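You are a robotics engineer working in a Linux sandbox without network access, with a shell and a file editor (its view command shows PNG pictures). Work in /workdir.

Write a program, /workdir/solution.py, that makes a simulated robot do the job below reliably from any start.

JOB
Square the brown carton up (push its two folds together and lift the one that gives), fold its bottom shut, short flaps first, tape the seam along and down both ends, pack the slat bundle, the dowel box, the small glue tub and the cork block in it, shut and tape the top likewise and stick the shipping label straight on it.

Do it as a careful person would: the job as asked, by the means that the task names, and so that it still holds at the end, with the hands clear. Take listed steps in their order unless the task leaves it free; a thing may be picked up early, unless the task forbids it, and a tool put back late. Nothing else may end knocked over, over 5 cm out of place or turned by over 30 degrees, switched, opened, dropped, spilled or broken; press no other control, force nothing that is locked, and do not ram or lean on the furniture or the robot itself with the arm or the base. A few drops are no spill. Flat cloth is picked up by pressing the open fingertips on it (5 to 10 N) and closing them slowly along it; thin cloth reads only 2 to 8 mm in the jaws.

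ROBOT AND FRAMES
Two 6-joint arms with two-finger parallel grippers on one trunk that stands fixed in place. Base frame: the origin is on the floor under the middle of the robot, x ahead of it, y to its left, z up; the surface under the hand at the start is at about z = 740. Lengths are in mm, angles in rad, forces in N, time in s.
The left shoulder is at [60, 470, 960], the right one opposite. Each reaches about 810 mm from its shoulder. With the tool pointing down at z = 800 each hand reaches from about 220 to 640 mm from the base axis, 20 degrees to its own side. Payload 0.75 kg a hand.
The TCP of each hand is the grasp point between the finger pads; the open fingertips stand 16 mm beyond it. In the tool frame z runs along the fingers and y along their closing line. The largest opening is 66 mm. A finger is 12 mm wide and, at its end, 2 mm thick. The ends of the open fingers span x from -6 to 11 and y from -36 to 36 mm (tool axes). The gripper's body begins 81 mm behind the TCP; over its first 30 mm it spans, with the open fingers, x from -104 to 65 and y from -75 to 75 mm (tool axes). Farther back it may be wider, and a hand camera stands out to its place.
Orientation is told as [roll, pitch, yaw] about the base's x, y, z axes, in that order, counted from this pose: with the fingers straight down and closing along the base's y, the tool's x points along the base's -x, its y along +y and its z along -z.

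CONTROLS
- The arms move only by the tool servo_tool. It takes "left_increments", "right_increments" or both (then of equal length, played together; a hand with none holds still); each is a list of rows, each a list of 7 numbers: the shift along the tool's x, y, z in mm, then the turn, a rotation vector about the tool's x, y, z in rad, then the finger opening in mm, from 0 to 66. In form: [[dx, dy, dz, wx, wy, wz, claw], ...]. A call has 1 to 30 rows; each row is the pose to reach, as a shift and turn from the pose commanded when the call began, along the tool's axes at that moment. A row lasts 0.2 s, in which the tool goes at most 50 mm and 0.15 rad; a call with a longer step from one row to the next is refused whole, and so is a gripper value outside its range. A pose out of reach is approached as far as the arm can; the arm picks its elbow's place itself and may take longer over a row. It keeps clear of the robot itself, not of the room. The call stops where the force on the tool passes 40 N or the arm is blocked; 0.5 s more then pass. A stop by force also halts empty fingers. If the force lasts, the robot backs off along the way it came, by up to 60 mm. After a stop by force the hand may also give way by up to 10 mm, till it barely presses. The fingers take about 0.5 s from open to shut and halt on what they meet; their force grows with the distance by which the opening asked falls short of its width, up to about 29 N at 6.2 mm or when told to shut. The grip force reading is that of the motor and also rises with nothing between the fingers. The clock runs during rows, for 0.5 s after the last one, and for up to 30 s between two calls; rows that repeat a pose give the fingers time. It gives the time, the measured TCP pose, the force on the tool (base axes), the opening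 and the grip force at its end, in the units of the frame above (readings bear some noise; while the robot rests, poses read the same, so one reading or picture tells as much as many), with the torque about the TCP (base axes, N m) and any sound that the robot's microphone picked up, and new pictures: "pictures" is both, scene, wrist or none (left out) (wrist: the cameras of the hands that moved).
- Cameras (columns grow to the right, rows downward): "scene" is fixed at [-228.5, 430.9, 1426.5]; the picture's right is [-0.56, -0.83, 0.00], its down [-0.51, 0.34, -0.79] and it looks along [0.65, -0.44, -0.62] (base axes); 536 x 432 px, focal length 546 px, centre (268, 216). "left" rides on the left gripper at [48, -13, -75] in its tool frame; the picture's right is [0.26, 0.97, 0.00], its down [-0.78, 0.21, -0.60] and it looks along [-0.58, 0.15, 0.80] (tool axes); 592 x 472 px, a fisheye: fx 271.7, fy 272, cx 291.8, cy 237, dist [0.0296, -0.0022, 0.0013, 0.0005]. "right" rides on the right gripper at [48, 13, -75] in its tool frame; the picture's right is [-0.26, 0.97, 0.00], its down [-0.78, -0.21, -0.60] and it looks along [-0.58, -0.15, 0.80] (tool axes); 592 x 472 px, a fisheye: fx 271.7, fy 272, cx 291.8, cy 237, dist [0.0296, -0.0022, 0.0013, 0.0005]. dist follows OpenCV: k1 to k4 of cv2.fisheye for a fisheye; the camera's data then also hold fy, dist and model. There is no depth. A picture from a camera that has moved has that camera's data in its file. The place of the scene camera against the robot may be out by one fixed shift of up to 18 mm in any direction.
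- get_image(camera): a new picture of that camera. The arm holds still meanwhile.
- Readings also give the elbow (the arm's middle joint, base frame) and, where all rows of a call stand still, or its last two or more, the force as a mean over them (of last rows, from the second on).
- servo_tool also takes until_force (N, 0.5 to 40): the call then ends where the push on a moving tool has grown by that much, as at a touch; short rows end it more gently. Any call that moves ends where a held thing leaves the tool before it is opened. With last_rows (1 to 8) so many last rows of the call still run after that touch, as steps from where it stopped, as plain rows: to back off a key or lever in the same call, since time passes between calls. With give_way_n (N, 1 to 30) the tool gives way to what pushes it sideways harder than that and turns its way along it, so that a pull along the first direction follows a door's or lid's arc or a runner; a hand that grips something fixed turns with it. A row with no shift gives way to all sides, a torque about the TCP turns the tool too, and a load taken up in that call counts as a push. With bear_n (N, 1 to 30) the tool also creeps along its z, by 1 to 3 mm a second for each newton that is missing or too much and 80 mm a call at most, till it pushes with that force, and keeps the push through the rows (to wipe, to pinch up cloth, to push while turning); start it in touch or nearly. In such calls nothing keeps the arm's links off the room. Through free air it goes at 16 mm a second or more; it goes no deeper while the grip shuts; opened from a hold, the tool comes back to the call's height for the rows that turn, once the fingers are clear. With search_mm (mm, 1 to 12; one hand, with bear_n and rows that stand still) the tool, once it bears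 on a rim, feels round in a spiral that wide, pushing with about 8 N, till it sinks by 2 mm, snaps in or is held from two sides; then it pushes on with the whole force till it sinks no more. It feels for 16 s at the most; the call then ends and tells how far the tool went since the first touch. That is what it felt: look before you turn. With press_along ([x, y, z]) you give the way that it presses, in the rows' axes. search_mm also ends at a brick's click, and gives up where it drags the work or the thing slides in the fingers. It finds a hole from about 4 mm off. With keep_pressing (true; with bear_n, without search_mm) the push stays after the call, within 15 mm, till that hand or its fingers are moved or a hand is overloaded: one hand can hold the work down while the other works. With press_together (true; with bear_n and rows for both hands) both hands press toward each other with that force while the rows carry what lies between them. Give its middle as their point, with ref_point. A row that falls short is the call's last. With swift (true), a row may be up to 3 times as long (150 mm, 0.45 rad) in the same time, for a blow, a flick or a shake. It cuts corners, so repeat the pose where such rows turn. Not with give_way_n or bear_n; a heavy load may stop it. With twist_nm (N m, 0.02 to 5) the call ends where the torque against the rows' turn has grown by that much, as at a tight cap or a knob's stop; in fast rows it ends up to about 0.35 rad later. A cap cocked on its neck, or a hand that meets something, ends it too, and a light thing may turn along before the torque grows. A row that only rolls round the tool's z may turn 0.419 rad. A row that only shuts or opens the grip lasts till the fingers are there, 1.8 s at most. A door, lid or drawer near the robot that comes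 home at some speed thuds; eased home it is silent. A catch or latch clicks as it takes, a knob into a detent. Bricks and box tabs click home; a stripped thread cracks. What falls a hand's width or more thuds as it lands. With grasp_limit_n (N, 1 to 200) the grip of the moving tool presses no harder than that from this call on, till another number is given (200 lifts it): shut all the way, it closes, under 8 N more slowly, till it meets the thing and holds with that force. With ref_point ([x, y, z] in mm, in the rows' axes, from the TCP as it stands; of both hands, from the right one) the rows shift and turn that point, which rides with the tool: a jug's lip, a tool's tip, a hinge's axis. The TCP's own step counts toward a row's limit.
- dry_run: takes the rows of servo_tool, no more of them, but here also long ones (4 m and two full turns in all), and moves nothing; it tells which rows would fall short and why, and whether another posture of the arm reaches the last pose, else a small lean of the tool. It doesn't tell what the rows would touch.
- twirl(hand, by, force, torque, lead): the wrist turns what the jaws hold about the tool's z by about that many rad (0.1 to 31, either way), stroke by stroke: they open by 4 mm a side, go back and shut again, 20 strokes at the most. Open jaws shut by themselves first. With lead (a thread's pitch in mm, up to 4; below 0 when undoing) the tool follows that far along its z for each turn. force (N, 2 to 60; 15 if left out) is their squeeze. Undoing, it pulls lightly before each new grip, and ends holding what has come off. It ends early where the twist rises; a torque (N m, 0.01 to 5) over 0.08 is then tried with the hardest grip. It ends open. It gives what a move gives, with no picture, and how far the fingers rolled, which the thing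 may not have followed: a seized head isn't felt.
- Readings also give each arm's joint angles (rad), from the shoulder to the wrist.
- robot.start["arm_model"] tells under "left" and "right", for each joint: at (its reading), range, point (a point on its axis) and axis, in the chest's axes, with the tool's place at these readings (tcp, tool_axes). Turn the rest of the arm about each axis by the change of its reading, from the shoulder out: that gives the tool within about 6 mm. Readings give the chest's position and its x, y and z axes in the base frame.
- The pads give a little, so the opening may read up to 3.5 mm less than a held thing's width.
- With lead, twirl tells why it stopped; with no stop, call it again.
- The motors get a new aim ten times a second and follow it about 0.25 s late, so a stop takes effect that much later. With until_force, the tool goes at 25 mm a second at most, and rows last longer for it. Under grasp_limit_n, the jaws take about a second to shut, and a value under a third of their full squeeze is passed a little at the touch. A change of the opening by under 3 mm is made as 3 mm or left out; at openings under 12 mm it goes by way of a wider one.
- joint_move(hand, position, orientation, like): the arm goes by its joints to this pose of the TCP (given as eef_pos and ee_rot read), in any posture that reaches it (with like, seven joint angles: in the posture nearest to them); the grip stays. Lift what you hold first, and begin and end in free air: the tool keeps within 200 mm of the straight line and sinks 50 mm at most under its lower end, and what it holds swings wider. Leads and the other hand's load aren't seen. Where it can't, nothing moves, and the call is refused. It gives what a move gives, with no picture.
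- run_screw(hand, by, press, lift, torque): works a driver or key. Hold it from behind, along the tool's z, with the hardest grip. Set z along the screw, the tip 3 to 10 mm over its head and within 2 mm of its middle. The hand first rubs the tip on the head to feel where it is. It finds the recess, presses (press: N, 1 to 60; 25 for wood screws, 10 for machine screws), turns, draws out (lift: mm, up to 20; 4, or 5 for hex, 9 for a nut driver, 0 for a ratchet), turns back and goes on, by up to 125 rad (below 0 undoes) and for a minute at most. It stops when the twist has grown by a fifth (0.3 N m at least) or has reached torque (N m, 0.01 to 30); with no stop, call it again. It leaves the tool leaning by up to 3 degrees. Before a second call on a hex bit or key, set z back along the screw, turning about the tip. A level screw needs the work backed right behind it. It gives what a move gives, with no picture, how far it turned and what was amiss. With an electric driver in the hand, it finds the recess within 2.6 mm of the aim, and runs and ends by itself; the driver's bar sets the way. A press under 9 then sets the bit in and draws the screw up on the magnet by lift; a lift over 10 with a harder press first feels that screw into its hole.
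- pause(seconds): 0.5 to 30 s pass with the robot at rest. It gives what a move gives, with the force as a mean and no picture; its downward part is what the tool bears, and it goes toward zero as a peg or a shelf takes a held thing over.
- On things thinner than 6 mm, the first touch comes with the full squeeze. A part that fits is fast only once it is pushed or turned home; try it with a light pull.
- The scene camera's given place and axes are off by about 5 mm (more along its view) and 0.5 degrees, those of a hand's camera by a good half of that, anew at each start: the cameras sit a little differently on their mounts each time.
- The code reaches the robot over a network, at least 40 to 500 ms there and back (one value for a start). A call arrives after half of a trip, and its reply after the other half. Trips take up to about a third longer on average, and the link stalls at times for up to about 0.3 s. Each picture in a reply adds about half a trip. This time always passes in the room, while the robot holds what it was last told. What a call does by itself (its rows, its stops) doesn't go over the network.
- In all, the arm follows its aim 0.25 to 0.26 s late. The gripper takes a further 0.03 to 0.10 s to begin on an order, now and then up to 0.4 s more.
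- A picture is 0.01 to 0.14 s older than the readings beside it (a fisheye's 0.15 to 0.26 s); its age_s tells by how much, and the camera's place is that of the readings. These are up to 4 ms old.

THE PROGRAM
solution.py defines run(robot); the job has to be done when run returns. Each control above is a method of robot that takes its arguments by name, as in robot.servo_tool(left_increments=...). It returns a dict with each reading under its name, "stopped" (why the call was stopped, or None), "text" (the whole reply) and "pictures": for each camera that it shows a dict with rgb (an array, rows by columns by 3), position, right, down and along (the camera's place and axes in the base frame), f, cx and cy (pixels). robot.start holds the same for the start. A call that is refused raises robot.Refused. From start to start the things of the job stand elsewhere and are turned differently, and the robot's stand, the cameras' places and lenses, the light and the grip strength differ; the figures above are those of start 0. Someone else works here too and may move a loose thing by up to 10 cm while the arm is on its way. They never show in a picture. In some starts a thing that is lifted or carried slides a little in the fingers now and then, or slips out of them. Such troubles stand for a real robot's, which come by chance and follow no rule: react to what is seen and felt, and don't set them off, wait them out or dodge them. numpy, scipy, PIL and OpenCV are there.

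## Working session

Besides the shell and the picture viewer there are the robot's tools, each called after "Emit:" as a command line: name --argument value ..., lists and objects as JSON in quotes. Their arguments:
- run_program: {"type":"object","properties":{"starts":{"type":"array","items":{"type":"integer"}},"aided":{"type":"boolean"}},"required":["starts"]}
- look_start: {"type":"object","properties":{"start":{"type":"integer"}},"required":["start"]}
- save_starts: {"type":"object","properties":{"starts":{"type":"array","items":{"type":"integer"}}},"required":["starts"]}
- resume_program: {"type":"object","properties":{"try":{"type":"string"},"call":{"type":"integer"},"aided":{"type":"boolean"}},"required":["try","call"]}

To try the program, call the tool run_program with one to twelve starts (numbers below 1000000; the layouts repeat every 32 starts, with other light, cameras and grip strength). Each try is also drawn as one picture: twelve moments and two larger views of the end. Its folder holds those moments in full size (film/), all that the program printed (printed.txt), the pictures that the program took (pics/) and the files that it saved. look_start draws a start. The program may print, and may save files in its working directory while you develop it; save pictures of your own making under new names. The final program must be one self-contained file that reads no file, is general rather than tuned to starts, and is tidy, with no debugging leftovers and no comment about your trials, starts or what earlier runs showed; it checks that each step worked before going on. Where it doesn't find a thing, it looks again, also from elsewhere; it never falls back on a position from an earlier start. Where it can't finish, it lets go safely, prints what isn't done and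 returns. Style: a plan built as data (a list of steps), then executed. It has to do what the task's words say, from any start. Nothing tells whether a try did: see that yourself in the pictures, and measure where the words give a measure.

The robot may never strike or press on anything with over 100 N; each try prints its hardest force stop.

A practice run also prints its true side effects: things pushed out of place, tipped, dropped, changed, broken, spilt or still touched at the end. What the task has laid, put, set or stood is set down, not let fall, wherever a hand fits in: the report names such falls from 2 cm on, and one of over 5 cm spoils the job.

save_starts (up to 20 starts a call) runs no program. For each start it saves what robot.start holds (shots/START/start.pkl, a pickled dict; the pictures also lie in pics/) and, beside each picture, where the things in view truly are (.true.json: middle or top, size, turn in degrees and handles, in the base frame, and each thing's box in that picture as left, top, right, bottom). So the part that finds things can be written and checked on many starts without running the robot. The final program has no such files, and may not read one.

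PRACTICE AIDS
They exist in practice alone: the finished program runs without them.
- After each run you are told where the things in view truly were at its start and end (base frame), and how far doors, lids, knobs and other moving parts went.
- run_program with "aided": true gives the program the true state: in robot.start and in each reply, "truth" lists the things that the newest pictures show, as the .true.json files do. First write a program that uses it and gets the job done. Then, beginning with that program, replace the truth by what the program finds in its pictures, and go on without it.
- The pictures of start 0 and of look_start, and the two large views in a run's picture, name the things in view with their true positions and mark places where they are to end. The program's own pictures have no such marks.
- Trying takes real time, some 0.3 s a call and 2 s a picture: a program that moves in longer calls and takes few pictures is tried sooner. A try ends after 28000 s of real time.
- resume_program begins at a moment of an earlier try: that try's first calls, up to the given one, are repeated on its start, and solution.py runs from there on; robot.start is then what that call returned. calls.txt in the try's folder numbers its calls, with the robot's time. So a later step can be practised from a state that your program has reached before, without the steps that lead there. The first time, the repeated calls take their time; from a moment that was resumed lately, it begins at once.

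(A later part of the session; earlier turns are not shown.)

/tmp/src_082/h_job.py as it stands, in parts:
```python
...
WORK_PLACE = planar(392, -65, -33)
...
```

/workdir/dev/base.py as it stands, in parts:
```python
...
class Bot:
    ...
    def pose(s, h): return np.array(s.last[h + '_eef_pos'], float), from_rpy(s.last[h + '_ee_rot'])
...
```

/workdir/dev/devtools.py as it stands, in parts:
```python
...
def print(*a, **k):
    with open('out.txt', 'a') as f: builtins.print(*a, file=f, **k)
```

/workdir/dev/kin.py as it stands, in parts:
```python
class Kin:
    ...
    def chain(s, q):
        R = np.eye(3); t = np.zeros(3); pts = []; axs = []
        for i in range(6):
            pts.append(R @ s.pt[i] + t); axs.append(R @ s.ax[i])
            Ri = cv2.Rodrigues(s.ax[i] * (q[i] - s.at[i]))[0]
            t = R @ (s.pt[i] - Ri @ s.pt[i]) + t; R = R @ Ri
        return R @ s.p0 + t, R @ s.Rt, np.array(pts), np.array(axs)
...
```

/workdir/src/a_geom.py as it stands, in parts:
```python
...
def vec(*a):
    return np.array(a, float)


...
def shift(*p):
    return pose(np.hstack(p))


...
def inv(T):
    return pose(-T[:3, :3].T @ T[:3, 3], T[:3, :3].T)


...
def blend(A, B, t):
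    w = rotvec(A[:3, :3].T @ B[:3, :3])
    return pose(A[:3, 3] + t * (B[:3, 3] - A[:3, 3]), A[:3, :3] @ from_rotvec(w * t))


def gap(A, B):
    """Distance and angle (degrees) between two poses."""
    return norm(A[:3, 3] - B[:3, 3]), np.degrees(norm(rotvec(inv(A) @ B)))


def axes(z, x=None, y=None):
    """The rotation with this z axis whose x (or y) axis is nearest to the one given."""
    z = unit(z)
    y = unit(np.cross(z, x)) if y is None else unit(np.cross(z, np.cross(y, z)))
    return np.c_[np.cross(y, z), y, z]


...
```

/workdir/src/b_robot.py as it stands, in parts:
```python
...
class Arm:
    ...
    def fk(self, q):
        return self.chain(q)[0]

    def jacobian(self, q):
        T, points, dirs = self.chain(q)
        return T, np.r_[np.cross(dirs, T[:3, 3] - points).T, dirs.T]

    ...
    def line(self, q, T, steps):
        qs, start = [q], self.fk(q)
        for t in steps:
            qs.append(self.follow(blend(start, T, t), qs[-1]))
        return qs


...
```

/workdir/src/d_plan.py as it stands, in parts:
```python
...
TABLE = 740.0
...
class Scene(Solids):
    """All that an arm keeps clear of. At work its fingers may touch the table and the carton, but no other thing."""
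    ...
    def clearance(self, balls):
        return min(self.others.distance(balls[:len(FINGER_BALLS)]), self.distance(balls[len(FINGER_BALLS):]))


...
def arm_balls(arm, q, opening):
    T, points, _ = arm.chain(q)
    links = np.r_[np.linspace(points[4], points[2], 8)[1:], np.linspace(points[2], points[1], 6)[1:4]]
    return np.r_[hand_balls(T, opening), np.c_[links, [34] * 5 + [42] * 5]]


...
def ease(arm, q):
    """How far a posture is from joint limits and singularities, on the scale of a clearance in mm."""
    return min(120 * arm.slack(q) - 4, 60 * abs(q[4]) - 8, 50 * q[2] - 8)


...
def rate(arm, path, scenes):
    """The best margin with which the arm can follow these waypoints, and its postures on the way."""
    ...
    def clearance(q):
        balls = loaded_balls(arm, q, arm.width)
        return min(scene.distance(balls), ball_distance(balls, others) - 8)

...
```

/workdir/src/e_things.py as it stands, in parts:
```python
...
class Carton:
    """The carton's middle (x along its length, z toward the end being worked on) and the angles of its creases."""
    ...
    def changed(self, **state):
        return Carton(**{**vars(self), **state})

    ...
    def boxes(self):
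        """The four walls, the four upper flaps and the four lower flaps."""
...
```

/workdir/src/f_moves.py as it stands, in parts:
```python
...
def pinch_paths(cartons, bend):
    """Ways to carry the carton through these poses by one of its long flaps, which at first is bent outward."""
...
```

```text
truly, parts that move: brown carton back wall turns from 90 (shut) to 0 (open) degrees: 178 at the start, 45 to 178 on the way, 95.1 at the end; brown carton back top flap turns from 90 (shut) to 0 (open) degrees: 0 at the start, -0.4 to 0 on the way, -0.4 at the end; brown carton back bottom flap turns from 90 (shut) to 0 (open) degrees: 0 at the start, -7.1 to 1 on the way, -0.8 at the end; brown carton left wall turns from 90 (shut) to 0 (open) degrees: 2 at the start, 2 to 135 on the way, 84.9 at the end; brown carton left bottom flap turns from 90 (shut) to 0 (open) degrees: 0 at the start, -0.4 to 0 on the way, -0.3 at the end; brown carton left top flap turns from 90 (shut) to 0 (open) degrees: 0 at the start, 0 to 0.1 on the way, 0.1 at the end; brown carton front top flap turns from 90 (shut) to 0 (open) degrees: 0 at the start, 0 to 0.3 on the way, 0.2 at the end; brown carton front bottom flap turns from 90 (shut) to 0 (open) degrees: 0 at the start, -4.7 to 0.3 on the way, -2.4 at the end

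start 85: the program ran to its end; ended at 1702 s after 898 calls; force stops 0; side effects: none; picture: runs/094_start85/film.png
truly, at the start (base frame, mm): brown carton middle [463.0, 4.0, 742.0], turned -82.0 degrees; slat bundle middle [421.0, 221.0, 755.0], turned 102.0 degrees; brown carton inside top [424.0, -1.0, 818.0], turned -82.0 degrees; dowel box middle [624.0, 302.0, 757.0], turned 89.0 degrees; small glue tub middle [493.0, 389.0, 757.0], turned 67.0 degrees; cork block middle [533.0, 256.0, 754.0], turned -87.0 degrees; shipping label middle [631.0, -584.0, 815.0], turned -91.0 degrees; brown carton back bottom flap middle [401.0, -156.0, 751.0], turned to 0.0 degrees (shut 90.0, open 0.0); brown carton front bottom flap middle [380.0, -7.0, 742.0], turned to 0.0 degrees (shut 90.0, open 0.0); brown carton left bottom flap middle [379.0, 28.0, 748.0], turned to 0.0 degrees (shut 90.0, open 0.0); brown carton back wall middle [484.0, -144.0, 751.0], turned to 178.0 degrees (shut 90.0, open 0.0); brown carton left wall middle [459.0, 39.0, 748.0], turned to 2.0 degrees (shut 90.0, open 0.0); brown carton back top flap middle [567.0, -132.0, 751.0], turned to 0.0 degrees (shut 90.0, open 0.0); brown carton front top flap middle [546.0, 16.0, 742.0], turned to 0.0 degrees (shut 90.0, open 0.0); brown carton left top flap middle [538.0, 50.0, 748.0], turned to 0.0 degrees (shut 90.0, open 0.0); red tape gun middle [571.0, -373.0, 769.0], turned 11.0 degrees
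truly, at the end (base frame, mm): brown carton middle [388.0, -146.0, 787.0], turned 145.0 degrees; shipping label middle [409.0, -105.0, 835.0], turned -125.0 degrees; red tape gun middle [567.0, -366.0, 769.0], turned 24.0 degrees; label feeder middle [657.0, -584.0, 777.0], turned -91.0 degrees; brown carton left top flap middle [489.0, -125.0, 829.0], turned to 89.8 degrees (shut 90.0, open 0.0); brown carton left wall middle [521.0, -145.0, 787.0], turned to 87.4 degrees (shut 90.0, open 0.0); brown carton front top flap middle [410.0, -115.0, 833.0], turned to 90.1 degrees (shut 90.0, open 0.0); brown carton back top flap middle [448.0, -48.0, 833.0], turned to 90.1 degrees (shut 90.0, open 0.0); brown carton right top flap middle [369.0, -38.0, 829.0], turned to 89.8 degrees (shut 90.0, open 0.0); brown carton back bottom flap middle [448.0, -48.0, 742.0], turned to 90.0 degrees (shut 90.0, open 0.0); brown carton back wall middle [470.0, -16.0, 787.0], turned to 92.6 degrees (shut 90.0, open 0.0)
truly, parts that move: brown carton back bottom flap turns from 90 (shut) to 0 (open) degrees: 0 at the start, -6.7 to 90.3 on the way, 90 at the end; brown carton front bottom flap turns from 90 (shut) to 0 (open) degrees: 0 at the start, -1.5 to 90.3 on the way, 90 at the end; brown carton left bottom flap turns from 90 (shut) to 0 (open) degrees: 0 at the start, 0 to 96.8 on the way, 89.7 at the end; brown carton back wall turns from 90 (shut) to 0 (open) degrees: 178 at the start, 45 to 178 on the way, 92.6 at the end; brown carton left wall turns from 90 (shut) to 0 (open) degrees: 2 at the start, 2 to 135 on the way, 87.4 at the end; brown carton back top flap turns from 90 (shut) to 0 (open) degrees: 0 at the start, -3.8 to 90.3 on the way, 90.1 at the end; brown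 carton front top flap turns from 90 (shut) to 0 (open) degrees: 0 at the start, 0 to 90.3 on the way, 90.1 at the end; brown carton left top flap turns from 90 (shut) to 0 (open) degrees: 0 at the start, 0 to 101 on the way, 89.8 at the end

start 87: the program ran to its end; ended at 1819 s after 802 calls; force stops 0; side effects: none; picture: runs/094_start87/film.png
truly, at the start (base frame, mm): brown carton middle [344.0, 122.0, 742.0], turned -83.0 degrees; slat bundle middle [433.0, 440.0, 755.0], turned 45.0 degrees; brown carton inside top [305.0, 117.0, 818.0], turned -83.0 degrees; dowel box middle [551.0, 217.0, 757.0], turned -49.0 degrees; small glue tub middle [361.0, 293.0, 757.0], turned -106.0 degrees; cork block middle [596.0, 404.0, 754.0], turned 139.0 degrees; shipping label middle [477.0, -427.0, 815.0], turned -95.0 degrees; brown carton back bottom flap middle [280.0, -37.0, 751.0], turned to 0.0 degrees (shut 90.0, open 0.0); brown carton right bottom flap middle [288.0, -72.0, 744.0], turned to -0.0 degrees (shut 90.0, open 0.0); brown carton back wall middle [363.0, -27.0, 751.0], turned to 178.0 degrees (shut 90.0, open 0.0); brown carton right wall middle [368.0, -62.0, 744.0], turned to 2.0 degrees (shut 90.0, open 0.0); brown carton back top flap middle [446.0, -16.0, 751.0], turned to 0.0 degrees (shut 90.0, open 0.0); brown carton front bottom flap middle [261.0, 112.0, 742.0], turned to 0.0 degrees (shut 90.0, open 0.0); brown carton right top flap middle [447.0, -51.0, 744.0], turned to -0.0 degrees (shut 90.0, open 0.0); brown carton left bottom flap middle [261.0, 147.0, 748.0], turned to 0.0 degrees (shut 90.0, open 0.0); brown carton left wall middle [340.0, 157.0, 748.0], turned to 2.0 degrees (shut 90.0, open 0.0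)
truly, at the end (base frame, mm): brown carton middle [431.0, -19.0, 787.0], turned 147.0 degrees; brown carton inside top [472.0, 45.0, 748.0], turned 147.0 degrees; shipping label middle [455.0, 17.0, 835.0], turned -123.0 degrees; label feeder middle [503.0, -429.0, 777.0], turned -95.0 degrees; red tape gun middle [491.0, -230.0, 769.0], turned 11.0 degrees; brown carton right top flap middle [409.0, 88.0, 829.0], turned to 89.8 degrees (shut 90.0, open 0.0); brown carton right wall middle [376.0, 108.0, 787.0], turned to 87.6 degrees (shut 90.0, open 0.0); brown carton back top flap middle [488.0, 81.0, 833.0], turned to 90.1 degrees (shut 90.0, open 0.0); brown carton back wall middle [509.0, 113.0, 787.0], turned to 92.4 degrees (shut 90.0, open 0.0)
truly, parts that move: brown carton back bottom flap turns from 90 (shut) to 0 (open) degrees: 0 at the start, -5.3 to 90.3 on the way, 90 at the end; brown carton right bottom flap turns from 90 (shut) to 0 (open) degrees: -0 at the start, -0 to 96.4 on the way, 89.7 at the end; brown carton back wall turns from 90 (shut) to 0 (open) degrees: 178 at the start, 45 to 178 on the way, 92.4 at the end; brown carton right wall turns from 90 (shut) to 0 (open) degrees: 2 at the start, 2 to 88.7 on the way, 87.6 at the end; brown carton back top flap turns from 90 (shut) to 0 (open) degrees: 0 at the start, -3 to 90.3 on the way, 90.1 at the end; brown carton front bottom flap turns from 90 (shut) to 0 (open) degrees: 0 at the start, -1.5 to 90.3 on the way, 90 at the end; brown carton right top flap turns from 90 (shut) to 0 (open) degrees: -0 at the start, -1.1 to 102.2 on the way, 89.8 at the end; brown carton left bottom flap turns from 90 (shut) to 0 (open) degrees: 0 at the start, 0 to 95.5 on the way, 89.7 at the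 end
```

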